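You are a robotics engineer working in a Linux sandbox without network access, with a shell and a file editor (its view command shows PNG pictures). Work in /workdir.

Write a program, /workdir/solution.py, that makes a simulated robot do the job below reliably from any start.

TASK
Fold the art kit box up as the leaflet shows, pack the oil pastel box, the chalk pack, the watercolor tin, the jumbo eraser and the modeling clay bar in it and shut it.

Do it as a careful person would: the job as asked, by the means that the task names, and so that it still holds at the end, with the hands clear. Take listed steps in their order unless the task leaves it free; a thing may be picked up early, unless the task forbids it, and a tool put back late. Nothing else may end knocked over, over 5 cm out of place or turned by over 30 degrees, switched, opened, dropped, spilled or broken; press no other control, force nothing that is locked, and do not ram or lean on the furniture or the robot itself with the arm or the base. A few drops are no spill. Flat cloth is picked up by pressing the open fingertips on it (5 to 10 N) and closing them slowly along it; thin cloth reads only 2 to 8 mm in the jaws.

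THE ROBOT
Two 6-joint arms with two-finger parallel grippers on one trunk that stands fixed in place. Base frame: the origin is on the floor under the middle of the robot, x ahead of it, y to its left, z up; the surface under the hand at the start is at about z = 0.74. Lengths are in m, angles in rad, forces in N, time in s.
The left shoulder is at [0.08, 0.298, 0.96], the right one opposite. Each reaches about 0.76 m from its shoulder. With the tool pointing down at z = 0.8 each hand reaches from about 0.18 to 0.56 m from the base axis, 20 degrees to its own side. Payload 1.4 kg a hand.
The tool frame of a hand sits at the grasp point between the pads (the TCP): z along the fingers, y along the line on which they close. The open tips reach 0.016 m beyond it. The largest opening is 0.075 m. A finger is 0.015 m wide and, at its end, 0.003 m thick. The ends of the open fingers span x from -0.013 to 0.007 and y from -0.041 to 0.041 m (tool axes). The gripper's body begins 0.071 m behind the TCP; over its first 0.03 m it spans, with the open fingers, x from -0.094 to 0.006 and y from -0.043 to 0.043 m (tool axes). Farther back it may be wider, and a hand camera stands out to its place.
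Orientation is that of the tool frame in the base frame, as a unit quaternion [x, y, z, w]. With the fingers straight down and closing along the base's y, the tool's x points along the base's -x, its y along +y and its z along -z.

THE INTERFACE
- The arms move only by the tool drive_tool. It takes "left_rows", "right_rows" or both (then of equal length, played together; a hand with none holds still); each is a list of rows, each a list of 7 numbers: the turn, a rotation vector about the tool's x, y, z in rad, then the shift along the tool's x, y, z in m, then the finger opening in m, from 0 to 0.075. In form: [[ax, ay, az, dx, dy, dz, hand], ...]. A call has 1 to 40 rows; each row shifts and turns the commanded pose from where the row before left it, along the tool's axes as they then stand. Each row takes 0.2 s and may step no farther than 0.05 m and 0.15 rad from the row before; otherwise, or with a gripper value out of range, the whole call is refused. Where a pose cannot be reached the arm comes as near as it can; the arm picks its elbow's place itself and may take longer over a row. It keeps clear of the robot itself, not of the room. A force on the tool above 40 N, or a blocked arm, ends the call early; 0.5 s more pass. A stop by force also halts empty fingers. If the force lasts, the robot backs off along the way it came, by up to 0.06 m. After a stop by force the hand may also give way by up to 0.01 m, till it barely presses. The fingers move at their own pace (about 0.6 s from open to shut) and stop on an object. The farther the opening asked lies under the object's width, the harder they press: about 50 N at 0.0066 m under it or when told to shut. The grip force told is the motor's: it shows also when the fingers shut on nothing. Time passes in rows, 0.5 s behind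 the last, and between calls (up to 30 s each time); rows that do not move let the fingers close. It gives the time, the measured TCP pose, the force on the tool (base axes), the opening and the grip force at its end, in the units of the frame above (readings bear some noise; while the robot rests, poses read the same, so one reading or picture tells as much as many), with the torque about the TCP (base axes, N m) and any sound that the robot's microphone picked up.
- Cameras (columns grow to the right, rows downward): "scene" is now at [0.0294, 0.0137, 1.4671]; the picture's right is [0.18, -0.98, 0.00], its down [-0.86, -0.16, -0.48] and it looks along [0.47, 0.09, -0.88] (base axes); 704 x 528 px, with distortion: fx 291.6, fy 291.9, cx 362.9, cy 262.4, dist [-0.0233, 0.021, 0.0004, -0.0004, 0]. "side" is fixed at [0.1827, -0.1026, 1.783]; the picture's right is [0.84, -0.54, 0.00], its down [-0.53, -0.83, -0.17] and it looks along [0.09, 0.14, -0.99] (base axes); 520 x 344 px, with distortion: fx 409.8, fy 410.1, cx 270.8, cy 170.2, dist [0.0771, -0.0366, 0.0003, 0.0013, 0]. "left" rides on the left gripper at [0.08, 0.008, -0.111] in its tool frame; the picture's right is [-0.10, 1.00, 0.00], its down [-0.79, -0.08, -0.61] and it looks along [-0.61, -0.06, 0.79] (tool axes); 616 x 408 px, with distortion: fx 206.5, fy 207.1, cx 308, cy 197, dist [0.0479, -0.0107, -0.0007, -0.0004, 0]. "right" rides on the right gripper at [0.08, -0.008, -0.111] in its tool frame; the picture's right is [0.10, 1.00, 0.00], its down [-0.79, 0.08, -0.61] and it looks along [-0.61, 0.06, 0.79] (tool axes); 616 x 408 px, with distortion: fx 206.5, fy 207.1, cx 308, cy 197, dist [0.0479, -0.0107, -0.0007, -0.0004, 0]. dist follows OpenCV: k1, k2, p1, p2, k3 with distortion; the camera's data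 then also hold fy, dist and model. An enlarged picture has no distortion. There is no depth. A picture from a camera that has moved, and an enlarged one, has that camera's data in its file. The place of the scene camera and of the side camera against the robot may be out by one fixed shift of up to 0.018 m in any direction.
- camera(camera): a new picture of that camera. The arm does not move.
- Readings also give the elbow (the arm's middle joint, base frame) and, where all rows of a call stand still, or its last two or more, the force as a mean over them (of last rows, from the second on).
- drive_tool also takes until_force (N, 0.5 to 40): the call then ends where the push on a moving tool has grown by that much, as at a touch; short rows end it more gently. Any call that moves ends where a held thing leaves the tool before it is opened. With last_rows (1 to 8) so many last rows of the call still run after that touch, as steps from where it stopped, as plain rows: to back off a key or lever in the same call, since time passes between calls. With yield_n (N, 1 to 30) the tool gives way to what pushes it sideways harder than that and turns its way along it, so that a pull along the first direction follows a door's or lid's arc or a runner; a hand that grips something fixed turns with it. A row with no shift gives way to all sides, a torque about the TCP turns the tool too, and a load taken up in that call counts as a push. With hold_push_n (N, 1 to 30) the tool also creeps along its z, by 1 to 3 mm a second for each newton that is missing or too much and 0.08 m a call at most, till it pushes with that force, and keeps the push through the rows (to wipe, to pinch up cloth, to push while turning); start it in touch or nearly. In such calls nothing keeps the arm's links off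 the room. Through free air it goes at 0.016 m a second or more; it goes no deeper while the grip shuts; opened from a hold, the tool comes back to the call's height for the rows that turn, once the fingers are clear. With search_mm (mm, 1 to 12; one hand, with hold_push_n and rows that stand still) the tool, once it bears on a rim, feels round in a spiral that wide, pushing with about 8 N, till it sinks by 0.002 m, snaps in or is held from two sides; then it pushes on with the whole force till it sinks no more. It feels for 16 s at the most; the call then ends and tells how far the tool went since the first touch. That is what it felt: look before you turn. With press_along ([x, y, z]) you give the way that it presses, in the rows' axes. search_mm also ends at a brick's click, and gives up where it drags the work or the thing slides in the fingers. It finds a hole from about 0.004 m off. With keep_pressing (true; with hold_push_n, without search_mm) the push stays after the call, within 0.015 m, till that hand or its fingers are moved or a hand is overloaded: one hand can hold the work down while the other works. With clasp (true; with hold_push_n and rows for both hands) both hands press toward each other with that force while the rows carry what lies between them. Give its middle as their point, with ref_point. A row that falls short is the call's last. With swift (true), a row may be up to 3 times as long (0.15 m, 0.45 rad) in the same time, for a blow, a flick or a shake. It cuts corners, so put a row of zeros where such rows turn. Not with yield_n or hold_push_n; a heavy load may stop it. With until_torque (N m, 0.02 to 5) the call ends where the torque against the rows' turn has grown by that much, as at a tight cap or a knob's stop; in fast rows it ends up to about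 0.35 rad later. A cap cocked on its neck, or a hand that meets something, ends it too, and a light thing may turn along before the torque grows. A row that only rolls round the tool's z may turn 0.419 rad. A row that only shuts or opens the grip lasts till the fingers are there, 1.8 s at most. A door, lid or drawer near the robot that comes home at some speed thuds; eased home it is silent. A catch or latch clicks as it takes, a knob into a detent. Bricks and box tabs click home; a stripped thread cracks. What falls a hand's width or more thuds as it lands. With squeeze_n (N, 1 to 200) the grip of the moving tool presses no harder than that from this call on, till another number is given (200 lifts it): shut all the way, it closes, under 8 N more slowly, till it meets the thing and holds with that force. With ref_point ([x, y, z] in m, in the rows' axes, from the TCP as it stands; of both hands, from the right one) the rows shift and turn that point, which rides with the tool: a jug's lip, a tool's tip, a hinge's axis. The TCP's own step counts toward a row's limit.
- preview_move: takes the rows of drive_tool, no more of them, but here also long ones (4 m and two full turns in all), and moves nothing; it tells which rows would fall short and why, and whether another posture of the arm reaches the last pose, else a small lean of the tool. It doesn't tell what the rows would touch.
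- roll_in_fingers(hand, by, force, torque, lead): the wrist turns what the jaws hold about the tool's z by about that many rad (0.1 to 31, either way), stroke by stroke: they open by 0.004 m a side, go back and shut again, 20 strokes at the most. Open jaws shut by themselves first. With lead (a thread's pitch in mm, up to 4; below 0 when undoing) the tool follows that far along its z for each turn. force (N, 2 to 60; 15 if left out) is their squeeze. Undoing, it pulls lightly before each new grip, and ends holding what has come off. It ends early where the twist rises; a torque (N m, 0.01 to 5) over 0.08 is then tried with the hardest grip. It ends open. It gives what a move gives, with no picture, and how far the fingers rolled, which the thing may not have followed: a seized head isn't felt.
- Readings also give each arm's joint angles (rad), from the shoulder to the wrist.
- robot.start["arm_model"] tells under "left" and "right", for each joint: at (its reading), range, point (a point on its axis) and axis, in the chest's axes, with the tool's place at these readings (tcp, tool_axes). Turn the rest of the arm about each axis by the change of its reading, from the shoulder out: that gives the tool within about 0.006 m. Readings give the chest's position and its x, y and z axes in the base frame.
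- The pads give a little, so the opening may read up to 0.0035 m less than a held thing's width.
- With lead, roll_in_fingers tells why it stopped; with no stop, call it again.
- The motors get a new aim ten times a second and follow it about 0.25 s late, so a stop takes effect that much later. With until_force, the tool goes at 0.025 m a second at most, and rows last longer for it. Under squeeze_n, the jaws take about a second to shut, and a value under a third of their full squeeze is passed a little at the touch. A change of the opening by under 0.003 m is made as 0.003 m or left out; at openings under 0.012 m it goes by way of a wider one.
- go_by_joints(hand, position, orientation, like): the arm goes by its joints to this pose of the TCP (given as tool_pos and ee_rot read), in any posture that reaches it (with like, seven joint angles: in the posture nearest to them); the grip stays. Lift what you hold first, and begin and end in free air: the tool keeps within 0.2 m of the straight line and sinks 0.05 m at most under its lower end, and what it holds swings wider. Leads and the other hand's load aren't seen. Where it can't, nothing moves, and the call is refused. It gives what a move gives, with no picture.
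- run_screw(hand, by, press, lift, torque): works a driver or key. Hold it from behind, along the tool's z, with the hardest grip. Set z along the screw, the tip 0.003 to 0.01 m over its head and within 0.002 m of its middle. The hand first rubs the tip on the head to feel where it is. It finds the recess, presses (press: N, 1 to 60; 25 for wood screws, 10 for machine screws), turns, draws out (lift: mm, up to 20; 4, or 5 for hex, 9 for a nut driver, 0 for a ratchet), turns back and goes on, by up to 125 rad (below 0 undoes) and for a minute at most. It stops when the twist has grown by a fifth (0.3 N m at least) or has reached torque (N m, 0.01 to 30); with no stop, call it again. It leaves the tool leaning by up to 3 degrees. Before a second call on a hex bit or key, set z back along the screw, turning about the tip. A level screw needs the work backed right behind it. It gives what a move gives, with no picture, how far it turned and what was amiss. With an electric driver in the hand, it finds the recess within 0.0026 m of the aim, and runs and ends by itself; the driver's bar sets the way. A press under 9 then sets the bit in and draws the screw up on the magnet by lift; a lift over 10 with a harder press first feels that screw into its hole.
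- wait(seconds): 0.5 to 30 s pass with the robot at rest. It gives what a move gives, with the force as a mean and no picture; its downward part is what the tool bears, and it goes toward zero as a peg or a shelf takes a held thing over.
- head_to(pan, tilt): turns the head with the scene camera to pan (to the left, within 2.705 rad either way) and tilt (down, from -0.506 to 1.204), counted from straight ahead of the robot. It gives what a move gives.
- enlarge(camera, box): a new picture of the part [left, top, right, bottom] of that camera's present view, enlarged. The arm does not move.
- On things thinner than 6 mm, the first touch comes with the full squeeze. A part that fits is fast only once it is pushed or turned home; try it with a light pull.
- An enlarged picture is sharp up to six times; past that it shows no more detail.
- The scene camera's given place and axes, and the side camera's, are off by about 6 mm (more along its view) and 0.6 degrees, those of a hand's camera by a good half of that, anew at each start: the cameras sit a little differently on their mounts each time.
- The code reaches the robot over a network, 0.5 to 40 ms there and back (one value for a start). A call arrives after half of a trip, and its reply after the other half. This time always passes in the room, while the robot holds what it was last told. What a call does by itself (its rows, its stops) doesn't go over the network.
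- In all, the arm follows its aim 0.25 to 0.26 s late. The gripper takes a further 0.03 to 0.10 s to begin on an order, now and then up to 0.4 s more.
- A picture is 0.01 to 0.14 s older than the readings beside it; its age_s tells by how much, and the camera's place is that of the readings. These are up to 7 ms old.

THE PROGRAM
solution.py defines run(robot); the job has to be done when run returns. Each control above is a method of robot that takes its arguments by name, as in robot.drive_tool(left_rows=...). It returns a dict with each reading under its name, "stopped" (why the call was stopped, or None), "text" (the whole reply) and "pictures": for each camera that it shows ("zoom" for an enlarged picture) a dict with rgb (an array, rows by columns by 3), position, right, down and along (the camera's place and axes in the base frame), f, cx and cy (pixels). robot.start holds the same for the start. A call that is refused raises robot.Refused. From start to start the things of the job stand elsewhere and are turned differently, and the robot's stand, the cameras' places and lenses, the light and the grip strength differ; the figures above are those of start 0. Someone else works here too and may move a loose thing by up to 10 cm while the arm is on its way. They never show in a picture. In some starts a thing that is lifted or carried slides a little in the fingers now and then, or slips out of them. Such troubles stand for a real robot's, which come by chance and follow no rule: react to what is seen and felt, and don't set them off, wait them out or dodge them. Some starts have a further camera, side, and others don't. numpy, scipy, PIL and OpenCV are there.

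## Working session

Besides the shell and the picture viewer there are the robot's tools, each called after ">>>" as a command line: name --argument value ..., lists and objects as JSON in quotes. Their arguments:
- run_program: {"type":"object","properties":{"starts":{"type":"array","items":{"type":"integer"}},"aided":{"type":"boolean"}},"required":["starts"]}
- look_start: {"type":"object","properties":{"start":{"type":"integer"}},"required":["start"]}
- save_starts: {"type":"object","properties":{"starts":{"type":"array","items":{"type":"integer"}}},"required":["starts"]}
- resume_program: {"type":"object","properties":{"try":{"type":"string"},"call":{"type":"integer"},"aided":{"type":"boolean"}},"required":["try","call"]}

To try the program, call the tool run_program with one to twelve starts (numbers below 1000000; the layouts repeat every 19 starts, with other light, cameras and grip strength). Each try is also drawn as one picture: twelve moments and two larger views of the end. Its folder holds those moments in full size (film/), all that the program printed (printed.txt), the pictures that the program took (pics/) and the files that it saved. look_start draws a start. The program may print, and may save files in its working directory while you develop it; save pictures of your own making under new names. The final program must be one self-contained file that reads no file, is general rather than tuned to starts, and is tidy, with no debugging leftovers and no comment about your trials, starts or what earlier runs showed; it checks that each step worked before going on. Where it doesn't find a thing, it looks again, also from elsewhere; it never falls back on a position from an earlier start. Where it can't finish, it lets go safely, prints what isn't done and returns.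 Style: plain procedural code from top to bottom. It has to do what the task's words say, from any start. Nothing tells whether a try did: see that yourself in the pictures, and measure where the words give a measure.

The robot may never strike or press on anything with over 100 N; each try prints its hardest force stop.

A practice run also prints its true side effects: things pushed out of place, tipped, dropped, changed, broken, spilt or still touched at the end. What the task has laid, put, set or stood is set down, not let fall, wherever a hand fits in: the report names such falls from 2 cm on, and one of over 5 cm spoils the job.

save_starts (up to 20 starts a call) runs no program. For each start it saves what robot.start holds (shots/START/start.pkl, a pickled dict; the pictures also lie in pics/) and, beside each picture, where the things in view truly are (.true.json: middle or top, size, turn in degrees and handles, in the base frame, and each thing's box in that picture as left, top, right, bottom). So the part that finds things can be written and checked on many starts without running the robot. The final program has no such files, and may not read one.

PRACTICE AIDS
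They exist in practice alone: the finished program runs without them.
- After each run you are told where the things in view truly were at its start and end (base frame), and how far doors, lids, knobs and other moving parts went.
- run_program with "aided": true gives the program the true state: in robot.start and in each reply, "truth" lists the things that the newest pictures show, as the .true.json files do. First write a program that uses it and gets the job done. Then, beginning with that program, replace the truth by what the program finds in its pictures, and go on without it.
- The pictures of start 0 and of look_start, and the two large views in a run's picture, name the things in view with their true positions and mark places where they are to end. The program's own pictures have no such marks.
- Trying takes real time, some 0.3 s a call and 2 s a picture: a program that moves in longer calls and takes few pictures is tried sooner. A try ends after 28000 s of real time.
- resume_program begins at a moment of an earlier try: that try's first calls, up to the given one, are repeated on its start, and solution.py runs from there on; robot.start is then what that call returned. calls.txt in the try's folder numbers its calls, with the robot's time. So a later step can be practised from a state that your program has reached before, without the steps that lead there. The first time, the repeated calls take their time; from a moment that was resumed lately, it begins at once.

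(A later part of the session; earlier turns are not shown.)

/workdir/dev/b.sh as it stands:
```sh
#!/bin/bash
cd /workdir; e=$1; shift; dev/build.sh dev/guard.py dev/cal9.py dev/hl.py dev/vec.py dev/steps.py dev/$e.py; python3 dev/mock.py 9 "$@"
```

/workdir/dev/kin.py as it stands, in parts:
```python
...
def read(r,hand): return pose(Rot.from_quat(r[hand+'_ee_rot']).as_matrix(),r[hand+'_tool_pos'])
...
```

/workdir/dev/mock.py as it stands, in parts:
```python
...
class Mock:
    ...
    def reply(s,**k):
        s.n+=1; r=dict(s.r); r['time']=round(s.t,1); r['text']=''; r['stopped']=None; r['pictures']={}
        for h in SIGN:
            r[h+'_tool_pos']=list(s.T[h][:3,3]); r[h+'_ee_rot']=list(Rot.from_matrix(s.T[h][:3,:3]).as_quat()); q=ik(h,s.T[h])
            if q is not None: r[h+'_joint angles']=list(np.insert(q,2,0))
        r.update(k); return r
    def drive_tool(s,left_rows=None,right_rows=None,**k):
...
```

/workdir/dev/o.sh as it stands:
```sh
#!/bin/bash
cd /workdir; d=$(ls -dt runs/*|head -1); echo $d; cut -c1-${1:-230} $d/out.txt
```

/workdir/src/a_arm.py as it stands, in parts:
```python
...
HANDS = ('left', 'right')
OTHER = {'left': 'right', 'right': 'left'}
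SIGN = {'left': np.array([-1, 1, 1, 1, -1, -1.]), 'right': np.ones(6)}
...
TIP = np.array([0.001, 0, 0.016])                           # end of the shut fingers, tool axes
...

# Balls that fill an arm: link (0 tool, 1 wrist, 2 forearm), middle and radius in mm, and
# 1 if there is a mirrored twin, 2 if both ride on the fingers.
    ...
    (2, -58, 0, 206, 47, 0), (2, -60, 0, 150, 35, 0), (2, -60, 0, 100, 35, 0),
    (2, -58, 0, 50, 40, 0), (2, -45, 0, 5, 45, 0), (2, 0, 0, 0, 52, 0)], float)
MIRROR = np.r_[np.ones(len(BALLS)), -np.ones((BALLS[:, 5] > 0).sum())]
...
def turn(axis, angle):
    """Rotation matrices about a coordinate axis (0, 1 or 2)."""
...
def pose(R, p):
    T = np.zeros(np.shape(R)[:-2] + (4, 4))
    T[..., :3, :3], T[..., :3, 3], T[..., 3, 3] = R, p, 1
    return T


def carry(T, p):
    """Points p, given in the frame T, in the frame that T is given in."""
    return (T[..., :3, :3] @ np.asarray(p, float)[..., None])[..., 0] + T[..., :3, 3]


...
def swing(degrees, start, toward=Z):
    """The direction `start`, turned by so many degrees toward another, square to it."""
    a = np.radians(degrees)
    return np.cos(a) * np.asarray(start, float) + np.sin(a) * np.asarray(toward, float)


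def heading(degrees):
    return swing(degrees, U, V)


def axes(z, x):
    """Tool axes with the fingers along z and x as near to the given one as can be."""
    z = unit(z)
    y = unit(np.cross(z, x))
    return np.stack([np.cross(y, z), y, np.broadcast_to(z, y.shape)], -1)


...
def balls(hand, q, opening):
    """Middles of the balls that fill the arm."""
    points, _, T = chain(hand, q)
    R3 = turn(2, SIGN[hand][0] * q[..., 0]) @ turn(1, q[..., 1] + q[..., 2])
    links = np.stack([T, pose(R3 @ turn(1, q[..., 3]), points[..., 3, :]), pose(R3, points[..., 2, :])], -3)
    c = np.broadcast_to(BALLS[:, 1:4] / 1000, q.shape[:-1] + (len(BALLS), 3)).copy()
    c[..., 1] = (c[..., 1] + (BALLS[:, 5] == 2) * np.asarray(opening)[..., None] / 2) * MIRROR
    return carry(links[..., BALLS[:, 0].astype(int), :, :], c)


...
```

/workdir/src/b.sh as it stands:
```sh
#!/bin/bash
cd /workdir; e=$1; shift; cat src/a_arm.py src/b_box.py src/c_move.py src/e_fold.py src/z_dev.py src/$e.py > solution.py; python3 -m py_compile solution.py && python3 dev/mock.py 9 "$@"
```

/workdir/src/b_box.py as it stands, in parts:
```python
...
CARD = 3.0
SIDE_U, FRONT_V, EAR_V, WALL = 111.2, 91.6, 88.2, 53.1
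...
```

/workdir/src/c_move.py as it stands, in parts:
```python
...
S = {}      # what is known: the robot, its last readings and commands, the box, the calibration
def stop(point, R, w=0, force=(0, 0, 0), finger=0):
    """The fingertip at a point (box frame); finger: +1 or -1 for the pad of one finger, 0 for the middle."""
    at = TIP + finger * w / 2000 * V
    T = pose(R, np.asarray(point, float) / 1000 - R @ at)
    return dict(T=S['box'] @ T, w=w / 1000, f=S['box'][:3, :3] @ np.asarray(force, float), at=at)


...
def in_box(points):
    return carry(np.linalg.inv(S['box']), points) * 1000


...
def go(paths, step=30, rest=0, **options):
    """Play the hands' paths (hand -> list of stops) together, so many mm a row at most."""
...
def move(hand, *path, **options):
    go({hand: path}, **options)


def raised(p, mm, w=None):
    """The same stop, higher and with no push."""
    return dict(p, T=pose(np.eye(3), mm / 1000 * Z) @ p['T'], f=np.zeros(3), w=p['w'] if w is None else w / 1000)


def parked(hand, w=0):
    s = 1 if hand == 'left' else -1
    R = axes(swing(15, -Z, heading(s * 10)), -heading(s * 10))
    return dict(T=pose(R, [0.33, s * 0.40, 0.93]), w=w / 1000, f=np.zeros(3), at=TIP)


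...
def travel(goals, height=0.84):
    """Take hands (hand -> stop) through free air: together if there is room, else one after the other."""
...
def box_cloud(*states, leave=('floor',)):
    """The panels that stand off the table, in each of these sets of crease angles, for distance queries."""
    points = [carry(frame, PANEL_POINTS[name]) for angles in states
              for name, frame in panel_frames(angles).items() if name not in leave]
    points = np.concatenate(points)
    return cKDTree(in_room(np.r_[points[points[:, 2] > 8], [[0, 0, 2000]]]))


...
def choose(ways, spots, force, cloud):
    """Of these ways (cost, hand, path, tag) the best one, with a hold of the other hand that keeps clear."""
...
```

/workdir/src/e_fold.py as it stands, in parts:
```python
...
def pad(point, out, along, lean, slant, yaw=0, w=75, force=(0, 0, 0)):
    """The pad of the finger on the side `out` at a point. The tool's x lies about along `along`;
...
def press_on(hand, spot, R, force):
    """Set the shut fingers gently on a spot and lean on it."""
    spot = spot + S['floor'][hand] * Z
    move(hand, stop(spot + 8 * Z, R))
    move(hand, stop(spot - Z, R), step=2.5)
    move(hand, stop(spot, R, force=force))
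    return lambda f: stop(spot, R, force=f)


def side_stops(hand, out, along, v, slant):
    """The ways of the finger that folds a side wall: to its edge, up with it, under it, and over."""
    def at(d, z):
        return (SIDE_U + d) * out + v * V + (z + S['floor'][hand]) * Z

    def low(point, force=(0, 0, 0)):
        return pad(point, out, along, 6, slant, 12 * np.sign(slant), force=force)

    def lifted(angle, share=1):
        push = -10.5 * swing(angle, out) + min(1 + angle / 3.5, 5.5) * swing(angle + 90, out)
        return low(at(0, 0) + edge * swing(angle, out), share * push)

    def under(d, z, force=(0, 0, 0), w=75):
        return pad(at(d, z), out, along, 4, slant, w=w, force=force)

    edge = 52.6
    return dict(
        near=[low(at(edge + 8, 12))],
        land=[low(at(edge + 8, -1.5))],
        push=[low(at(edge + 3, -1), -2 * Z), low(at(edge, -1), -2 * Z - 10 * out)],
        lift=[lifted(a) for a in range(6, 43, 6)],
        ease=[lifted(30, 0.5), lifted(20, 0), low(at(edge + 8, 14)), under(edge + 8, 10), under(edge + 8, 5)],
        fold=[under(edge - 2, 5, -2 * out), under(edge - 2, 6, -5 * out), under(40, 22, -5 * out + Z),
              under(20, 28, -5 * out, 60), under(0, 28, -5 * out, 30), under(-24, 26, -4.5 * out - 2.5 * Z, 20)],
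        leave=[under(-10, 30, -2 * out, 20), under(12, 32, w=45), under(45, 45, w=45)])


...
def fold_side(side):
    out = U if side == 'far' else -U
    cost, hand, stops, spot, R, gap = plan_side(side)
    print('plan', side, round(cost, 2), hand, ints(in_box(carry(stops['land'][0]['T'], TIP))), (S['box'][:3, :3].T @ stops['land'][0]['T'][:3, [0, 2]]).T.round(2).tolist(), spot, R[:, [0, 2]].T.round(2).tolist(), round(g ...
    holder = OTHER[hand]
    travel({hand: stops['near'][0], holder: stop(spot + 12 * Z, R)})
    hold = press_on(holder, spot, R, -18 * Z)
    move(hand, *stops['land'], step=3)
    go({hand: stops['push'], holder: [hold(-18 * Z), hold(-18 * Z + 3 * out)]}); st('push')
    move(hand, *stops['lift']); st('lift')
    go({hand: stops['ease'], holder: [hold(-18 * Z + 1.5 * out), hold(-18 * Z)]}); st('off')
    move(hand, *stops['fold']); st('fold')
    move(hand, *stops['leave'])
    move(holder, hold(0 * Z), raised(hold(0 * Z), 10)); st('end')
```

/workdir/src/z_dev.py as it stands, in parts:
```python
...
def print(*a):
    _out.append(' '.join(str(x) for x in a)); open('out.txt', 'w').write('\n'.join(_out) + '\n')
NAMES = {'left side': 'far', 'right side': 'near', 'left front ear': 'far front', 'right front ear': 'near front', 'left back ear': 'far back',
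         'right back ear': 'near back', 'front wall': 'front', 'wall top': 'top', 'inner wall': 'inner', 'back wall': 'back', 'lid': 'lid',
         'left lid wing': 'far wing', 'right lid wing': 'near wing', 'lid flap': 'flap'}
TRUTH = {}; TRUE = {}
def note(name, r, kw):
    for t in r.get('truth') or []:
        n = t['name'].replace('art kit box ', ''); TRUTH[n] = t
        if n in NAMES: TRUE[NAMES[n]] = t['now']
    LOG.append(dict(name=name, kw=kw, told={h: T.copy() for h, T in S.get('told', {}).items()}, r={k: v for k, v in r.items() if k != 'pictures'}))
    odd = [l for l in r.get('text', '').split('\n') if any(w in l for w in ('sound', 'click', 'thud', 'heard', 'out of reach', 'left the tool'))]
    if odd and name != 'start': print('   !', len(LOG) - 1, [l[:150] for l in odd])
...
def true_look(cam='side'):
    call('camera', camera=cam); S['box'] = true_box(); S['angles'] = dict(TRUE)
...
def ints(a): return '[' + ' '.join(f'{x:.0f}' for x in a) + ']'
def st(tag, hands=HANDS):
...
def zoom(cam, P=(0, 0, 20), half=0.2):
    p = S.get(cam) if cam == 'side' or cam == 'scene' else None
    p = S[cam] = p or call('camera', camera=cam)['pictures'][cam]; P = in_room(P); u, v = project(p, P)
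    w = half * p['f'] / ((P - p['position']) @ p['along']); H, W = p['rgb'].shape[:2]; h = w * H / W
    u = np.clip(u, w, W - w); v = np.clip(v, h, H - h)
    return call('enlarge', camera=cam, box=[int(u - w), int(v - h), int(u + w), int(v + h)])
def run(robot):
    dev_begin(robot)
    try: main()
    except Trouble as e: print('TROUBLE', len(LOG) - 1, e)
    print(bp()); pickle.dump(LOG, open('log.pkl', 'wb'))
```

```bash
cd /workdir/src; python3 - <<'E'
s=open('a_arm.py').read()
s=s.replace("(2, 0, 0, 0, 52, 0)], float)","(2, 0, 0, 0, 57, 0), (3, 0, 0, 195, 46, 0),\n    (3, 0, 0, 130, 44, 0), (3, 0, 0, 65, 44, 0)], float)")
s=s.replace("""    R3 = turn(2, SIGN[hand][0] * q[..., 0]) @ turn(1, q[..., 1] + q[..., 2])
    links = np.stack([T, pose(R3 @ turn(1, q[..., 3]), points[..., 3, :]), pose(R3, points[..., 2, :])], -3)
""","""    R1, pitch = turn(2, SIGN[hand][0] * q[..., 0]), np.cumsum(q[..., 1:4], -1)
    links = np.stack([T] + [pose(R1 @ turn(1, pitch[..., k - 1]), points[..., k, :]) for k in (3, 2, 1)], -3)
""")
s=s.replace("(0 tool, 1 wrist, 2 forearm)","(0 tool, 1 wrist, 2 forearm, 3 upper arm)")
open('a_arm.py','w').write(s)
E
./b.sh x1
```

```text
plan far 1.54 right [135 7 -1] [[-0.2, -0.94, -0.28], [-0.05, 0.29, -0.96]] [-20.   0.   3.] [[-0.15, 0.99, -0.06], [0.41, 0.0, -0.91]] 0.032
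plan near 1.59 left [-135 47 2] [[-0.21, 0.97, 0.14], [0.07, 0.16, -0.98]] [20.  0.  3.] [[-0.55, -0.81, -0.19], [-0.2, 0.35, -0.91]] 0.022
mock ok 35 calls 68 s
```

>>> run_program --starts '[9]' --aided true

```text
start 9: the program ran to its end; ended at 68 s after 61 calls; force stops 0; side effects: none; picture: runs/034_start9/film.png
truly, at the start (base frame, m): art kit box middle [0.394, -0.123, 0.741], turned 172.0 degrees; oil pastel box middle [0.494, 0.243, 0.754], turned -76.0 degrees; art kit box inside top [0.394, -0.125, 0.743], turned 172.0 degrees; chalk pack middle [0.416, 0.239, 0.755], turned -80.0 degrees; watercolor tin middle [0.347, 0.213, 0.753], turned -76.0 degrees; jumbo eraser middle [0.281, 0.212, 0.754], turned -80.0 degrees; modeling clay bar middle [0.227, 0.188, 0.755], turned -76.0 degrees; art kit box right side middle [0.257, -0.105, 0.741], turned to 0.0 degrees (shut 90.0, open 0.0); art kit box right front ear middle [0.273, 0.012, 0.741], turned to -0.0 degrees (shut 90.0, open 0.0); art kit box front wall middle [0.41, -0.006, 0.741], turned to -0.0 degrees (shut 90.0, open 0.0); art kit box wall top middle [0.414, 0.024, 0.741], turned to -0.0 degrees (shut 90.0, open 0.0); supplies mat middle [0.366, 0.223, 0.742], turned -78.0 degrees; art kit box right back ear middle [0.242, -0.221, 0.741], turned to 0.0 degrees (shut 90.0, open 0.0); art kit box inner wall middle [0.418, 0.053, 0.741], turned to -0.0 degrees (shut 90.0, open 0.0); art kit box back wall middle [0.378, -0.24, 0.741], turned to -0.0 degrees (shut 90.0, open 0.0); art kit box left front ear middle [0.546, -0.025, 0.741], turned to -0.0 degrees (shut 90.0, open 0.0)
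truly, at the end (base frame, m): art kit box middle [0.412, -0.122, 0.742], turned 165.0 degrees; oil pastel box middle [0.494, 0.243, 0.754], turned -76.0 degrees; art kit box inside top [0.411, -0.123, 0.743], turned 165.0 degrees; chalk pack middle [0.416, 0.239, 0.755], turned -80.0 degrees; watercolor tin middle [0.347, 0.213, 0.753], turned -76.0 degrees; jumbo eraser middle [0.281, 0.212, 0.754], turned -80.0 degrees; modeling clay bar middle [0.227, 0.188, 0.755], turned -76.0 degrees; art kit box lid flap middle [0.326, -0.45, 0.742], turned to 0.0 degrees (shut 90.0, open 0.0); art kit box lid middle [0.353, -0.345, 0.741], turned to 0.0 degrees (shut 90.0, open 0.0); art kit box right lid wing middle [0.229, -0.316, 0.742], turned to 0.1 degrees (shut 90.0, open 0.0); art kit box left lid wing middle [0.476, -0.381, 0.742], turned to 0.0 degrees (shut 90.0, open 0.0); art kit box back wall middle [0.382, -0.236, 0.742], turned to -0.0 degrees (shut 90.0, open 0.0); supplies mat middle [0.366, 0.223, 0.742], turned -78.0 degrees; art kit box right back ear middle [0.249, -0.2, 0.746], turned to 0.0 degrees (shut 90.0, open 0.0); art kit box left back ear middle [0.512, -0.269, 0.755], turned to -0.0 degrees (shut 90.0, open 0.0); art kit box right side middle [0.278, -0.087, 0.746], turned to 8.7 degrees (shut 90.0, open 0.0)
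truly, parts that move: art kit box right side turns from 90 (shut) to 0 (open) degrees: 0 at the start, 0 to 23.3 on the way, 8.7 at the end; art kit box right front ear turns from 90 (shut) to 0 (open) degrees: -0 at the start, -0 to 0.1 on the way, 0.1 at the end; art kit box front wall turns from 90 (shut) to 0 (open) degrees: -0 at the start, -0 to 0.4 on the way, 0.2 at the end; art kit box wall top turns from 90 (shut) to 0 (open) degrees: -0 at the start, -0.1 to -0 on the way, -0.1 at the end; art kit box right back ear turns from 90 (shut) to 0 (open) degrees: 0 at the start, 0 to 0.1 on the way, 0 at the end; art kit box inner wall turns from 90 (shut) to 0 (open) degrees: -0 at the start, -0 to -0 on the way, 0 at the end; art kit box back wall turns from 90 (shut) to 0 (open) degrees: -0 at the start, -0 to 0.1 on the way, -0 at the end; art kit box left front ear turns from 90 (shut) to 0 (open) degrees: -0 at the start, -0 to -0 on the way, -0 at the end
```

```bash
cd /workdir; dev/o.sh
```

```text
runs/034_start9
plan far 1.54 right [135 7 -1] [[-0.2, -0.94, -0.28], [-0.05, 0.29, -0.96]] [-20.   0.   3.] [[-0.15, 0.99, -0.06], [0.41, 0.0, -0.91]] 0.032
11 push |l [-20 -3 7] e[-0 -3 4] F[4 0 -20] w0 |r [165 2 -1] e[1 2 4] F[-10 -0 -2] w75 |box [-0 0 1] -8 0 
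12 lift |l [-28 -3 7] e[-8 -3 4] F[5 0 -21] w0 |r [153 -2 21] e[2 -2 -11] F[-13 -0 1] w75 |box [-8 -0 1] -9 0 far=25
13 off |l [-27 -4 7] e[-7 -4 4] F[2 1 -21] w0 |r [172 -0 3] e[0 -0 1] F[-1 -0 1] w74 |box [-8 -0 1] -9 0 far=7
14 fold |l [-28 -4 8] e[-8 -4 5] F[2 1 -21] w0 |r [123 -2 42] e[36 -2 19] F[-7 2 -6] w21 |box [-8 -0 1] -9 0 far=68
16 end |l [-25 2 10] e[-5 2 -3] F[1 -0 -2] w0 |r [156 -0 42] e[-0 -0 1] F[0 0 -0] w44 |box [-8 -0 1] -9 0 far=32
box 0.386 -0.122 -9 far=32
plan near 1.63 left [-135 47 2] [[-0.21, 0.97, 0.14], [0.07, 0.16, -0.98]] [20.  0.  3.] [[-0.59, -0.77, -0.23], [-0.26, 0.46, -0.85]] 0.033
25 push |l [-165 40 4] e[-1 0 5] F[10 -0 -4] w75 |r [20 1 4] e[-0 1 5] F[-3 -0 -18] w0 |box [0 -0 1] -9 0 
26 lift |l [-153 48 25] e[-3 8 -11] F[12 -1 1] w75 |r [25 2 4] e[5 2 4] F[-4 0 -18] w0 |box [7 2 1] -10 0 near=23
27 off |l [-174 40 4] e[-2 0 -1] F[0 -0 0] w75 |r [25 2 4] e[5 2 5] F[-0 0 -18] w0 |box [7 2 1] -10 0 near=7
28 fold |l [-128 55 20] e[-41 15 -6] F[10 -2 0] w21 |r [44 4 4] e[24 4 5] F[-2 1 -19] w0 |box [29 4 1] -15 0 near=20
30 end |l [-163 39 40] e[-7 -1 -5] F[1 0 1] w46 |r [18 -1 9] e[-2 -1 -1] F[0 0 -0] w0 |box [26 4 2] -15 0 near=9
box 0.412 -0.122 -15 near=9 far=31
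```

```bash
cd /workdir/src; python3 - <<'E'
s=open('e_fold.py').read()
a=s.index('    def lifted(angle'); b=s.index('    def under')
s=s[:a]+'''    def lifted(angle, inward, up):
        return low(at(0, 0) + edge * swing(angle, out), up * Z - inward * out)

'''+s[b:]
a=s.index("        lift=["); b=s.index("        fold=[")
s=s[:a]+'''        lift=[lifted(*a) for a in ((6, 12, 1.2), (12, 12, 2.3), (18, 12, 3), (24, 12, 2), (30, 12, 1), (38, 10.5, 0),
                                   (46, 9, 0), (54, 7.5, 0), (62, 6, 0))],
        ease=[lifted(50, 3, 0), lifted(35, 0, 0), low(at(edge + 8, 22)), under(edge + 8, 14), under(edge + 8, 8)],
'''+s[b:]
s=s.replace("under(edge - 2, 5, -2 * out), under(edge - 2, 6, -5 * out), under(40, 22, -5 * out + Z)","under(edge - 6, 8, -2 * out), under(edge - 6, 9, -5 * out), under(38, 22, -5.5 * out + Z)")
s=s.replace("-2 * Z - 10 * out","-2 * Z - 11 * out")
s=s.replace("    move(hand, *stops['lift']); st('lift')","    move(hand, *stops['lift'][:5]); st('lift')\n    go({hand: stops['lift'][5:], holder: [hold(-18 * Z + 3 * out)]}); st('lift')").replace("hold(-18 * Z + 3 * out)]}); st('push')","hold(-18 * Z + 4.5 * out)]}); st('push')")
s=s.replace("    move(hand, *stops['fold']); st('fold')","    move(hand, *stops['fold'][:4]); st('fold'); move(hand, *stops['fold'][4:]); st('fold')")
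open('e_fold.py','w').write(s)
E
./b.sh x1
```

```text
plan far 1.54 right [135 7 -1] [[-0.2, -0.94, -0.28], [-0.05, 0.29, -0.96]] [-20.   0.   3.] [[-0.15, 0.99, -0.06], [0.41, 0.0, -0.91]] 0.032
plan near 1.67 left [-135 47 2] [[-0.21, 0.97, 0.14], [0.07, 0.16, -0.98]] [20.  0.  3.] [[-0.13, 0.98, 0.17], [-0.24, 0.14, -0.96]] 0.022
call 29 {'ARMS': np.float64(-0.01)}
call 30 {'ARMS': np.float64(0.003)}
mock ok 40 calls 76 s
```

>>> run_program --starts '[9]' --aided true

```text
start 9: the program ran to its end; ended at 81 s after 73 calls; force stops 0; side effects: none; picture: runs/035_start9/film.png
truly, at the start (base frame, m): art kit box middle [0.394, -0.123, 0.741], turned 172.0 degrees; oil pastel box middle [0.494, 0.243, 0.754], turned -76.0 degrees; art kit box inside top [0.394, -0.125, 0.743], turned 172.0 degrees; chalk pack middle [0.416, 0.239, 0.755], turned -80.0 degrees; watercolor tin middle [0.347, 0.213, 0.753], turned -76.0 degrees; jumbo eraser middle [0.281, 0.212, 0.754], turned -80.0 degrees; modeling clay bar middle [0.227, 0.188, 0.755], turned -76.0 degrees; art kit box right side middle [0.257, -0.105, 0.741], turned to 0.0 degrees (shut 90.0, open 0.0); art kit box right front ear middle [0.273, 0.012, 0.741], turned to -0.0 degrees (shut 90.0, open 0.0); art kit box front wall middle [0.41, -0.006, 0.741], turned to -0.0 degrees (shut 90.0, open 0.0); art kit box wall top middle [0.414, 0.024, 0.741], turned to -0.0 degrees (shut 90.0, open 0.0); supplies mat middle [0.366, 0.223, 0.742], turned -78.0 degrees; art kit box right back ear middle [0.242, -0.221, 0.741], turned to 0.0 degrees (shut 90.0, open 0.0); art kit box inner wall middle [0.418, 0.053, 0.741], turned to -0.0 degrees (shut 90.0, open 0.0); art kit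 box back wall middle [0.378, -0.24, 0.741], turned to -0.0 degrees (shut 90.0, open 0.0); art kit box left front ear middle [0.546, -0.025, 0.741], turned to -0.0 degrees (shut 90.0, open 0.0)
truly, at the end (base frame, m): art kit box middle [0.407, -0.121, 0.741], turned 169.0 degrees; oil pastel box middle [0.494, 0.243, 0.754], turned -76.0 degrees; art kit box inside top [0.407, -0.123, 0.743], turned 169.0 degrees; chalk pack middle [0.416, 0.239, 0.755], turned -80.0 degrees; watercolor tin middle [0.347, 0.213, 0.753], turned -76.0 degrees; jumbo eraser middle [0.281, 0.212, 0.754], turned -80.0 degrees; modeling clay bar middle [0.227, 0.188, 0.755], turned -76.0 degrees; art kit box lid flap middle [0.345, -0.455, 0.741], turned to 0.0 degrees (shut 90.0, open 0.0); art kit box lid middle [0.365, -0.349, 0.741], turned to 0.0 degrees (shut 90.0, open 0.0); art kit box right lid wing middle [0.238, -0.329, 0.742], turned to 0.0 degrees (shut 90.0, open 0.0); art kit box left lid wing middle [0.49, -0.376, 0.742], turned to 0.0 degrees (shut 90.0, open 0.0); art kit box back wall middle [0.385, -0.238, 0.741], turned to -0.0 degrees (shut 90.0, open 0.0); supplies mat middle [0.366, 0.223, 0.742], turned -78.0 degrees; art kit box right back ear middle [0.252, -0.212, 0.752], turned to 0.0 degrees (shut 90.0, open 0.0); art kit box left back ear middle [0.509, -0.26, 0.764], turned to 0.0 degrees (shut 90.0, open 0.0); art kit box right side middle [0.273, -0.096, 0.752], turned to 22.3 degrees (shut 90.0, open 0.0)
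truly, parts that move: art kit box right side turns from 90 (shut) to 0 (open) degrees: 0 at the start, 0 to 50.7 on the way, 22.3 at the end; art kit box right front ear turns from 90 (shut) to 0 (open) degrees: -0 at the start, -0 to -0 on the way, -0 at the end; art kit box front wall turns from 90 (shut) to 0 (open) degrees: -0 at the start, -0 to 0.2 on the way, 0.2 at the end; art kit box wall top turns from 90 (shut) to 0 (open) degrees: -0 at the start, -0 to -0 on the way, -0 at the end; art kit box right back ear turns from 90 (shut) to 0 (open) degrees: 0 at the start, 0 to 0 on the way, 0 at the end; art kit box inner wall turns from 90 (shut) to 0 (open) degrees: -0 at the start, -0 to -0 on the way, -0 at the end; art kit box back wall turns from 90 (shut) to 0 (open) degrees: -0 at the start, -0 to 0.1 on the way, -0 at the end; art kit box left front ear turns from 90 (shut) to 0 (open) degrees: -0 at the start, -0 to -0 on the way, -0 at the end
```

```bash
cd /workdir; dev/o.sh
```

```text
runs/035_start9
plan far 1.54 right [135 7 -1] [[-0.2, -0.94, -0.28], [-0.05, 0.29, -0.96]] [-20.   0.   3.] [[-0.15, 0.99, -0.06], [0.41, 0.0, -0.91]] 0.032
11 push |l [-21 -3 7] e[-1 -3 4] F[5 0 -19] w0 |r [165 3 -1] e[1 3 3] F[-11 -0 -2] w75 |box [-0 0 1] -8 0 
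12 lift |l [-21 -3 7] e[-1 -3 4] F[5 0 -19] w0 |r [159 3 24] e[2 3 1] F[-12 -0 1] w75 |box [-0 0 1] -8 0 far=28
13 lift |l [-20 -3 7] e[-0 -3 4] F[4 0 -20] w0 |r [82 -8 25] e[-54 -8 -18] F[-1 0 3] w74 |box [-0 0 1] -8 0 far=15
14 off |l [-21 -4 7] e[-1 -4 4] F[1 0 -20] w0 |r [172 -0 5] e[1 -0 0] F[-0 -0 1] w74 |box [-0 0 1] -8 0 
15 fold |l [-21 -4 7] e[-1 -4 4] F[1 0 -20] w0 |r [142 -2 28] e[10 -2 3] F[-6 0 -1] w60 |box [-0 0 1] -8 0 far=54
16 fold |l [-21 -4 7] e[-1 -4 4] F[1 0 -20] w0 |r [95 -1 29] e[8 -1 6] F[-5 1 -4] w20 |box [-0 0 1] -8 0 far=120
18 end |l [-23 1 9] e[-3 1 -4] F[1 -0 -1] w0 |r [157 -1 44] e[0 -1 2] F[1 0 -2] w46 |box [-0 0 1] -8 0 far=59
box 0.394 -0.123 -8 far=59
plan near 1.67 left [-135 47 2] [[-0.21, 0.97, 0.14], [0.07, 0.16, -0.98]] [20.  0.  3.] [[-0.13, 0.98, 0.17], [-0.24, 0.14, -0.96]] 0.022
28 push |l [-165 42 3] e[-1 2 4] F[11 -0 -4] w75 |r [18 -0 3] e[-2 -0 3] F[-5 -0 -17] w0 |box [-0 0 1] -8 0 
29 lift |l [-158 47 22] e[-2 7 -4] F[12 -1 3] w75 |r [21 1 3] e[1 1 3] F[-5 -0 -17] w0 |box [3 1 1] -9 0 near=20
30 lift |l [-95 36 49] e[41 -4 3] F[0 -0 -0] w75 |r [22 1 3] e[2 1 4] F[-4 -0 -18] w0 |box [4 2 1] -9 0 near=12
31 off |l [-174 41 8] e[-2 1 -0] F[0 -0 1] w75 |r [24 2 4] e[4 2 4] F[-0 0 -18] w0 |box [4 2 1] -9 0 
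32 fold |l [-145 44 29] e[-14 4 1] F[7 -0 0] w61 |r [25 2 4] e[5 2 4] F[-1 0 -18] w0 |box [5 2 1] -9 0 near=40
33 fold |l [-130 49 36] e[-43 9 10] F[10 -0 -6] w21 |r [33 3 3] e[13 3 4] F[-1 0 -18] w0 |box [14 3 1] -11 0 near=51
35 end |l [-161 38 41] e[-5 -2 -4] F[1 0 1] w45 |r [18 -0 6] e[-2 -0 -4] F[0 -0 1] w0 |box [13 4 1] -11 0 near=22
box 0.407 -0.121 -11 near=22 far=59
```

```bash
cd /workdir/src; python3 - <<'E'
s=open('e_fold.py').read()
a=s.index('def side_stops')
s=s[:a]+'''def side_stops(hand, out, along, v, slant, now):
    """The way of a finger that catches the edge of a side wall, which stands at `now` degrees, and folds it on."""
    edge = 52.6
    height = edge * np.sin(np.radians(now))
    depth = min(height, 18)

    def at(angle, force=(0, 0, 0), off=0, up=0, w=75):
        radius = edge - depth * (angle > 90)
        point = (SIDE_U + off) * out + v * V + radius * swing(angle, out) - depth * (angle <= 90) * Z
        return pad(point + (up + S['floor'][hand]) * Z, out, along, 6, slant, 12 * np.sign(slant), w, force)

    def pushing(angle, radial, tangential, w=75):
        return at(angle, tangential * swing(angle + 90, out) - radial * swing(angle, out), w=w)

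    down = 2 * Z * (height <= depth)
    stops = dict(near=[at(now, off=9, up=12)], land=[at(now, off=9, up=-1.5)])
    if now < 5:
        stops['push'] = [at(now, -down, off=3, up=-1), at(now, -down - 11 * out, up=-1)]
        stops['fold'] = [pushing(a, 12, min(1 + a / 3.3, 6.5)) for a in range(6, 43, 6)]
        stops['leave'] = [pushing(30, 5, 2), at(22), at(20, off=10)]
    else:
        stops['push'] = [at(now, -down, off=3, up=-1), at(now, -down / 2 - 5 * out, up=-1)]
        stops['fold'] = [pushing(a, np.clip(5 / np.tan(np.radians(a)), 1.5, 8), min(1 + (a - now) / 4, 5.3),
                                 np.interp(a, [75, 120], [75, 30])) for a in np.r_[now + 8:124:12, 135]]
        stops['leave'] = [pushing(105, 0, 2, 35), at(70, w=45), at(65, off=15, up=5, w=45)]
    return stops


def plan_side(side):
    out = U if side == 'far' else -U
    ways = []
    for hand in HANDS:
        for along in (V, -V):
            for v in (-40, 0, 40):
                for slant in (8, 16, 24, -8, -16, -24):
                    first, second = (side_stops(hand, out, along, v, slant, now) for now in (0, 12))
                    path = first['land'] + first['push'][1:] + first['fold'][3::3] + second['fold'][-7::2] + second['leave'][:1]
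                    ways.append((abs(slant - 8) / 25 + abs(v) / 200, hand, path, (out, along, v, slant)))
    spots = [(*(u * out + v * V + CARD * Z), (30 - u) / 200 + abs(v) / 100) for u in (-20, 5, 30) for v in (-30, 0, 30)]
    return choose(ways, spots, -18 * Z + 2 * out, box_cloud(S['angles']))


def fold_side(side):
    cost, hand, way, spot, R, gap = plan_side(side)
    print('plan', side, round(cost, 2), hand, way, spot, R[:, [0, 2]].T.round(2).tolist(), round(gap, 3))
    holder, out = OTHER[hand], way[0]
    travel({hand: side_stops(hand, *way, S['angles'][side])['near'][0], holder: stop(spot + 12 * Z, R)})
    hold = press_on(holder, spot, R, -18 * Z)
    for attempt in range(3):
        now = S['angles'][side]
        stops = side_stops(hand, *way, now)
        move(hand, *stops['near'])
        move(hand, *stops['land'], step=3)
        go({hand: stops['push'], holder: [hold(-18 * Z), hold(-18 * Z + (4.5 if now < 5 else 2) * out)]}); st('push')
        move(hand, *stops['fold']); st('fold')
        go({hand: stops['leave'], holder: [hold(-18 * Z + out), hold(-18 * Z)]}); st('off')
        S['angles'] = dict(TRUE)
        if S['angles'][side] > 60:
            break
    move(holder, hold(0 * Z), raised(hold(0 * Z), 10))
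'''
open('e_fold.py','w').write(s)
E
./b.sh x1
```

```text
plan far 1.52 right (array([1., 0., 0.]), array([-0., -1., -0.]), 0, 16) [-20.   0.   3.] [[-0.13, 0.99, -0.08], [0.53, 0.0, -0.85]] 0.024
plan near 2.0 left (array([-1., -0., -0.]), array([0., 1., 0.]), 40, -8) [20.  0.  3.] [[-0.08, 0.97, 0.25], [-0.35, 0.2, -0.91]] 0.019
call 37 {'ARMS': np.float64(0.0)}
call 42 {'ARMS': np.float64(0.001)}
call 47 {'ARMS': np.float64(0.001)}
mock ok 54 calls 98 s
```

>>> run_program --starts '[9]' --aided true

```text
start 9: the program crashed; ended at 5 s after 5 calls; force stops 0; side effects: none; picture: runs/036_start9/film.png
truly, at the start (base frame, m): art kit box middle [0.394, -0.123, 0.741], turned 172.0 degrees; oil pastel box middle [0.494, 0.243, 0.754], turned -76.0 degrees; art kit box inside top [0.394, -0.125, 0.743], turned 172.0 degrees; chalk pack middle [0.416, 0.239, 0.755], turned -80.0 degrees; watercolor tin middle [0.347, 0.213, 0.753], turned -76.0 degrees; jumbo eraser middle [0.281, 0.212, 0.754], turned -80.0 degrees; modeling clay bar middle [0.227, 0.188, 0.755], turned -76.0 degrees; art kit box right side middle [0.257, -0.105, 0.741], turned to 0.0 degrees (shut 90.0, open 0.0); art kit box right front ear middle [0.273, 0.012, 0.741], turned to -0.0 degrees (shut 90.0, open 0.0); art kit box front wall middle [0.41, -0.006, 0.741], turned to -0.0 degrees (shut 90.0, open 0.0); art kit box wall top middle [0.414, 0.024, 0.741], turned to -0.0 degrees (shut 90.0, open 0.0); supplies mat middle [0.366, 0.223, 0.742], turned -78.0 degrees; art kit box right back ear middle [0.242, -0.221, 0.741], turned to 0.0 degrees (shut 90.0, open 0.0); art kit box inner wall middle [0.418, 0.053, 0.741], turned to -0.0 degrees (shut 90.0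, open 0.0); art kit box back wall middle [0.378, -0.24, 0.741], turned to -0.0 degrees (shut 90.0, open 0.0); art kit box left front ear middle [0.546, -0.025, 0.741], turned to -0.0 degrees (shut 90.0, open 0.0)
truly, at the end (base frame, m): art kit box middle [0.394, -0.123, 0.741], turned 172.0 degrees; oil pastel box middle [0.494, 0.243, 0.754], turned -76.0 degrees; art kit box inside top [0.394, -0.125, 0.743], turned 172.0 degrees; chalk pack middle [0.416, 0.239, 0.755], turned -80.0 degrees; watercolor tin middle [0.347, 0.213, 0.753], turned -76.0 degrees; jumbo eraser middle [0.281, 0.212, 0.754], turned -80.0 degrees; modeling clay bar middle [0.227, 0.188, 0.755], turned -76.0 degrees; art kit box lid middle [0.363, -0.352, 0.741], turned to 0.0 degrees (shut 90.0, open 0.0); art kit box lid flap middle [0.349, -0.46, 0.741], turned to 0.0 degrees (shut 90.0, open 0.0); art kit box right lid wing middle [0.236, -0.339, 0.741], turned to 0.0 degrees (shut 90.0, open 0.0); art kit box left lid wing middle [0.49, -0.373, 0.741], turned to 0.0 degrees (shut 90.0, open 0.0); art kit box back wall middle [0.378, -0.24, 0.741], turned to -0.0 degrees (shut 90.0, open 0.0); supplies mat middle [0.366, 0.223, 0.742], turned -78.0 degrees; art kit box right back ear middle [0.242, -0.221, 0.741], turned to 0.0 degrees (shut 90.0, open 0.0); art kit box left back ear middle [0.515, -0.258, 0.741], turned to 0.0 degrees (shut 90.0, open 0.0); art kit box right side middle [0.257, -0.105, 0.741], turned to 0.0 degrees (shut 90.0, open 0.0)
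truly, parts that move: art kit box right side turns from 90 (shut) to 0 (open) degrees: 0 at the start, 0 to 0 on the way, 0 at the end; art kit box right front ear turns from 90 (shut) to 0 (open) degrees: -0 at the start, -0 to -0 on the way, -0 at the end; art kit box front wall turns from 90 (shut) to 0 (open) degrees: -0 at the start, -0 to -0 on the way, -0 at the end; art kit box wall top turns from 90 (shut) to 0 (open) degrees: -0 at the start, -0 to -0 on the way, -0 at the end; art kit box right back ear turns from 90 (shut) to 0 (open) degrees: 0 at the start, 0 to 0 on the way, 0 at the end; art kit box inner wall turns from 90 (shut) to 0 (open) degrees: -0 at the start, -0 to -0 on the way, -0 at the end; art kit box back wall turns from 90 (shut) to 0 (open) degrees: -0 at the start, -0 to -0 on the way, -0 at the end; art kit box left front ear turns from 90 (shut) to 0 (open) degrees: -0 at the start, -0 to -0 on the way, -0 at the end
Traceback (most recent call last):
  File "solution.py", line 632, in run
    try: main()
         ~~~~^^
  File "solution.py", line 637, in main
    fold_side('far')
    ~~~~~~~~~^^^^^^^
  File "solution.py", line 548, in fold_side
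    travel({hand: side_stops(hand, *way, S['angles'][side])['near'][0], holder: stop(spot + 12 * Z, R)})
                                         ~~~~~~~~~~~^^^^^^
KeyError: 'far'
```

```bash
cd /workdir; dev/o.sh
```

```text
runs/036_start9
plan far 1.52 right (array([1., 0., 0.]), array([-0., -1., -0.]), 0, 16) [-20.   0.   3.] [[-0.13, 0.99, -0.08], [0.53, 0.0, -0.85]] 0.024
```

```bash
cd /workdir/src; python3 - <<'E'
s=open('e_fold.py').read()
a=s.index('def plan_side')
s=s[:a]+'''def stroke_side(side):
    """One stroke at a side wall, while the other hand holds the floor down."""
    out, now = U if side == 'far' else -U, S['angles'][side]
    weight, brace = (18, 4.5) if now < 5 else (14, 3)
    ways = []
    for hand in HANDS:
        for along in (V, -V):
            for v in (-35, 0, 35):
                for slant in (8, 16, 24, -8, -16, -24):
                    stops = side_stops(hand, out, along, v, slant, now)
                    path = stops['land'] + stops['push'][1:] + stops['fold'][::-2] + stops['leave'][:1]
                    ways.append((abs(slant - 8) / 25 + (slant < 0) / 2 + abs(v) / 100, hand, path, stops))
    spots = [(*(u * out + v * V + CARD * Z), (30 - u) / 200 + abs(v) / 100)
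             for u in ((-20, 5, 30) if now < 5 else (-70, -45, -20)) for v in (-30, 0, 30)]
    cost, hand, stops, spot, R, gap = choose(ways, spots, brace * out - weight * Z, box_cloud(S['angles']))
    print('plan', side, round(cost, 2), hand, ints(in_box(carry(stops['land'][0]['T'], TIP))), (S['box'][:3, :3].T @ stops['land'][0]['T'][:3, [0, 2]]).T.round(2).tolist(), spot, R[:, [0, 2]].T.round(2).tolist(), round(gap, 3))
    holder = OTHER[hand]
    travel({hand: stops['near'][0], holder: stop(spot + 12 * Z, R)})
    hold = press_on(holder, spot, R, -weight * Z)
    move(hand, *stops['land'], step=3)
    go({hand: stops['push'], holder: [hold(-weight * Z), hold(brace * out - weight * Z)]}); st('push')
    move(hand, *stops['fold']); st('fold')
    go({hand: stops['leave'], holder: [hold(brace / 2 * out - weight * Z), hold(0 * Z), raised(hold(0 * Z), 10)]}); st('off')


def fold_side(side):
    for attempt in range(3):
        stroke_side(side)
        travel({h: parked(h) for h in HANDS}); true_look()
        if S['angles'][side] > 60:
            break
'''
s=s.replace("""    move(hand, stop(spot + 8 * Z, R))
    move(hand, stop(spot - Z, R), step=2.5)
    move(hand, stop(spot, R, force=force))
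""","""    move(hand, *[stop(spot + z * Z, R) for z in (9, 6.5, 4, 1.5, -1)], stop(spot, R, force=force))
""")
open('e_fold.py','w').write(s)
s=open('z_dev.py').read()
s=s.replace("TRUTH = {}; TRUE = {}","TRUTH = {}; TRUE = {n: 0 for n in NAMES.values()}")
open('z_dev.py','w').write(s)
s=open('c_move.py').read()
s=s.replace("""    R = axes(swing(15, -Z, heading(s * 10)), -heading(s * 10))
    return dict(T=pose(R, [0.33, s * 0.40, 0.93])""","""    R = axes(swing(10, -Z, heading(s * 35)), -heading(s * 35))
    return dict(T=pose(R, [0.28, s * 0.46, 0.90])""")
open('c_move.py','w').write(s)
E
cat > x1.py <<'E'
def main():
    travel({h: parked(h) for h in HANDS}); true_look()
    fold_side('far')
    fold_side('near')
    zoom('side')
E
sed -i "s/r.update(k); return r/r.update(k)\n        if hasattr(s,'G'): s.G(r)\n        return r/" ../dev/mock.py
sed -i "s/^def run(robot):/def run(robot):\n    if hasattr(robot, 'reply'): MOCK(robot)/" z_dev.py
cat >> z_dev.py <<'E'
def MOCK(robot):
    global stroke_side
    real = stroke_side
    def stroke_side(side):
        real(side); TRUE[side] = 14 if TRUE[side] < 5 else 68
E
./b.sh x1
```

```text
plan far 1.38 right [136 7 -1] [[-0.2, -0.94, -0.28], [-0.05, 0.29, -0.96]] [5. 0. 3.] [[0.13, 0.99, 0.08], [0.53, 0.0, -0.85]] 0.023
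plan far 1.38 right [136 7 -1] [[-0.2, -0.94, -0.28], [-0.05, 0.29, -0.96]] [5. 0. 3.] [[0.13, 0.99, 0.08], [0.53, 0.0, -0.85]] 0.023
plan far 1.38 right [136 7 -1] [[-0.2, -0.94, -0.28], [-0.05, 0.29, -0.96]] [5. 0. 3.] [[0.13, 0.99, 0.08], [0.53, 0.0, -0.85]] 0.023
plan near 2.29 left [-136 29 2] [[0.19, 0.89, -0.41], [0.02, -0.42, -0.91]] [-30.   0.   3.] [[-0.13, 0.99, 0.08], [-0.53, 0.0, -0.85]] 0.024
plan near 2.29 left [-136 29 2] [[0.19, 0.89, -0.41], [0.02, -0.42, -0.91]] [-30.   0.   3.] [[-0.13, 0.99, 0.08], [-0.53, 0.0, -0.85]] 0.024
plan near 2.29 left [-136 29 2] [[0.19, 0.89, -0.41], [0.02, -0.42, -0.91]] [-30.   0.   3.] [[-0.13, 0.99, 0.08], [-0.53, 0.0, -0.85]] 0.024
mock ok 66 calls 208 s
```

```bash
cd /workdir/src; sed -i "s/        if n in NAMES: TRUE\[NAMES\[n\]\] = t\['now'\]/        if n in NAMES and not S.get('mock'): TRUE[NAMES[n]] = t['now']/; s/^    global stroke_side$/    global stroke_side\n    S['mock'] = True/" z_dev.py; ./b.sh x1
```

```text
plan far 1.38 right [136 7 -1] [[-0.2, -0.94, -0.28], [-0.05, 0.29, -0.96]] [5. 0. 3.] [[0.13, 0.99, 0.08], [0.53, 0.0, -0.85]] 0.023
plan far 1.23 right [135 -28 -1] [[-0.21, -0.97, -0.14], [-0.07, 0.16, -0.98]] [-20.   0.   3.] [[0.15, 0.99, 0.06], [0.41, 0.0, -0.91]] 0.027
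plan near 2.29 left [-136 29 2] [[0.19, 0.89, -0.41], [0.02, -0.42, -0.91]] [-30.   0.   3.] [[-0.13, 0.99, 0.08], [-0.53, 0.0, -0.85]] 0.024
plan near 2.41 right [-135 7 -1] [[0.2, -0.94, -0.28], [0.05, 0.29, -0.96]] [45. 30.  3.] [[-0.81, 0.49, -0.31], [-0.0, -0.53, -0.85]] 0.021
mock ok 44 calls 135 s
```

>>> run_program --starts '[9]' --aided true

```text
start 9: the program ran to its end; ended at 145 s after 79 calls; force stops 0; side effects: none; picture: runs/037_start9/film.png
truly, at the start (base frame, m): art kit box middle [0.394, -0.123, 0.741], turned 172.0 degrees; oil pastel box middle [0.494, 0.243, 0.754], turned -76.0 degrees; art kit box inside top [0.394, -0.125, 0.743], turned 172.0 degrees; chalk pack middle [0.416, 0.239, 0.755], turned -80.0 degrees; watercolor tin middle [0.347, 0.213, 0.753], turned -76.0 degrees; jumbo eraser middle [0.281, 0.212, 0.754], turned -80.0 degrees; modeling clay bar middle [0.227, 0.188, 0.755], turned -76.0 degrees; art kit box right side middle [0.257, -0.105, 0.741], turned to 0.0 degrees (shut 90.0, open 0.0); art kit box right front ear middle [0.273, 0.012, 0.741], turned to -0.0 degrees (shut 90.0, open 0.0); art kit box front wall middle [0.41, -0.006, 0.741], turned to -0.0 degrees (shut 90.0, open 0.0); art kit box wall top middle [0.414, 0.024, 0.741], turned to -0.0 degrees (shut 90.0, open 0.0); supplies mat middle [0.366, 0.223, 0.742], turned -78.0 degrees; art kit box right back ear middle [0.242, -0.221, 0.741], turned to 0.0 degrees (shut 90.0, open 0.0); art kit box inner wall middle [0.418, 0.053, 0.741], turned to -0.0 degrees (shut 90.0, open 0.0); art kit box back wall middle [0.378, -0.24, 0.741], turned to -0.0 degrees (shut 90.0, open 0.0); art kit box left front ear middle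 [0.546, -0.025, 0.741], turned to -0.0 degrees (shut 90.0, open 0.0)
truly, at the end (base frame, m): art kit box middle [0.404, -0.121, 0.741], turned 168.0 degrees; oil pastel box middle [0.494, 0.243, 0.754], turned -76.0 degrees; art kit box inside top [0.404, -0.122, 0.743], turned 168.0 degrees; chalk pack middle [0.416, 0.239, 0.755], turned -80.0 degrees; watercolor tin middle [0.347, 0.213, 0.753], turned -76.0 degrees; jumbo eraser middle [0.281, 0.212, 0.754], turned -80.0 degrees; modeling clay bar middle [0.227, 0.188, 0.755], turned -76.0 degrees; art kit box lid flap middle [0.334, -0.453, 0.741], turned to 0.0 degrees (shut 90.0, open 0.0); art kit box lid middle [0.357, -0.347, 0.742], turned to -0.0 degrees (shut 90.0, open 0.0); art kit box right lid wing middle [0.231, -0.324, 0.742], turned to 0.0 degrees (shut 90.0, open 0.0); art kit box left lid wing middle [0.481, -0.377, 0.742], turned to 0.0 degrees (shut 90.0, open 0.0); supplies mat middle [0.366, 0.223, 0.742], turned -78.0 degrees; art kit box back wall middle [0.38, -0.237, 0.742], turned to 0.0 degrees (shut 90.0, open 0.0); art kit box right back ear middle [0.245, -0.207, 0.742], turned to 0.0 degrees (shut 90.0, open 0.0); art kit box left back ear middle [0.499, -0.261, 0.766], turned to -1.3 degrees (shut 90.0, open 0.0); art kit box right side middle [0.269, -0.092, 0.742], turned to 0.0 degrees (shut 90.0, open 0.0)
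truly, parts that move: art kit box right side turns from 90 (shut) to 0 (open) degrees: 0 at the start, 0 to 0 on the way, 0 at the end; art kit box right front ear turns from 90 (shut) to 0 (open) degrees: -0 at the start, -0 to -0 on the way, 0 at the end; art kit box front wall turns from 90 (shut) to 0 (open) degrees: -0 at the start, -0 to 0.3 on the way, 0.3 at the end; art kit box wall top turns from 90 (shut) to 0 (open) degrees: -0 at the start, -0 to -0 on the way, -0 at the end; art kit box right back ear turns from 90 (shut) to 0 (open) degrees: 0 at the start, 0 to 0 on the way, 0 at the end; art kit box inner wall turns from 90 (shut) to 0 (open) degrees: -0 at the start, -0 to -0 on the way, -0 at the end; art kit box back wall turns from 90 (shut) to 0 (open) degrees: -0 at the start, -0 to 0.1 on the way, 0 at the end; art kit box left front ear turns from 90 (shut) to 0 (open) degrees: -0 at the start, -2.6 to -0 on the way, -1.2 at the end
```

```bash
cd /workdir; dev/o.sh
```

```text
runs/037_start9
plan far 1.38 right [136 7 -1] [[-0.2, -0.94, -0.28], [-0.05, 0.29, -0.96]] [5. 0. 3.] [[0.13, 0.99, 0.08], [0.53, 0.0, -0.85]] 0.023
9 push |l [5 -4 8] e[0 -4 5] F[5 0 -19] w0 |r [165 1 -1] e[1 1 4] F[-11 -0 -2] w75 |box [-0 0 1] -8 0 
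10 fold |l [5 -4 8] e[0 -4 5] F[5 0 -19] w0 |r [154 0 33] e[4 0 1] F[-14 -0 -2] w75 |box [-0 0 1] -8 0 far=39
11 off |l [2 1 8] e[-3 1 -5] F[1 -0 -1] w0 |r [168 1 13] e[-2 1 -1] F[0 -0 1] w74 |box [-0 0 1] -8 0 far=16
plan far 1.23 right [135 -28 -1] [[-0.21, -0.97, -0.14], [-0.07, 0.16, -0.98]] [-20.   0.   3.] [[0.15, 0.99, 0.06], [0.41, 0.0, -0.91]] 0.027
19 push |l [-19 -1 7] e[1 -1 4] F[3 -0 -15] w0 |r [161 -33 -3] e[-1 2 2] F[-5 -0 0] w75 |box [-0 0 1] -8 0 
20 fold |l [-19 -2 7] e[1 -2 4] F[3 -0 -15] w0 |r [83 -34 28] e[0 1 3] F[-3 -0 -5] w29 |box [-0 0 1] -8 0 far=136 far_back=-3 far_front=-3
21 off |l [-23 5 9] e[-3 5 -4] F[0 -0 -1] w0 |r [147 -36 37] e[-2 -1 1] F[0 -0 0] w46 |box [-0 0 1] -8 0 far=71 far_back=-1 far_front=-1
plan near 2.29 left [-136 29 2] [[0.19, 0.89, -0.41], [0.02, -0.42, -0.91]] [-30.   0.   3.] [[-0.13, 0.99, 0.08], [-0.53, 0.0, -0.85]] 0.024
29 push |l [-165 40 3] e[-1 5 4] F[11 -1 -5] w75 |r [-33 -1 3] e[-3 -1 4] F[-4 -0 -17] w0 |box [-0 0 1] -8 0 
30 fold |l [-52 32 49] e[98 -3 14] F[1 -0 1] w75 |r [-29 -0 3] e[1 -0 4] F[-5 0 -18] w0 |box [6 -0 1] -10 0 
31 off |l [-169 39 14] e[2 4 -4] F[-0 -0 1] w75 |r [-34 -0 7] e[-4 -0 -3] F[1 -1 1] w0 |box [5 -0 1] -10 0 
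plan near 1.9 left [-134 29 2] [[0.19, 0.89, -0.41], [0.02, -0.42, -0.91]] [45.  0.  3.] [[-0.55, -0.81, -0.19], [-0.2, 0.35, -0.91]] 0.03
38 push |l [-165 38 4] e[-2 3 5] F[6 -2 -5] w75 |r [43 2 3] e[-2 2 3] F[-3 -0 -13] w0 |box [0 -0 1] -10 0 
39 fold |l [-68 43 17] e[15 8 -11] F[-0 0 0] w29 |r [47 3 3] e[2 3 4] F[-3 -0 -13] w0 |box [5 4 1] -12 0 
40 off |l [-146 36 39] e[2 1 -1] F[-0 -0 0] w46 |r [39 0 7] e[-6 0 -2] F[1 -0 2] w0 |box [4 4 1] -12 0 
box 0.404 -0.121 -12 far=68 near=68
```

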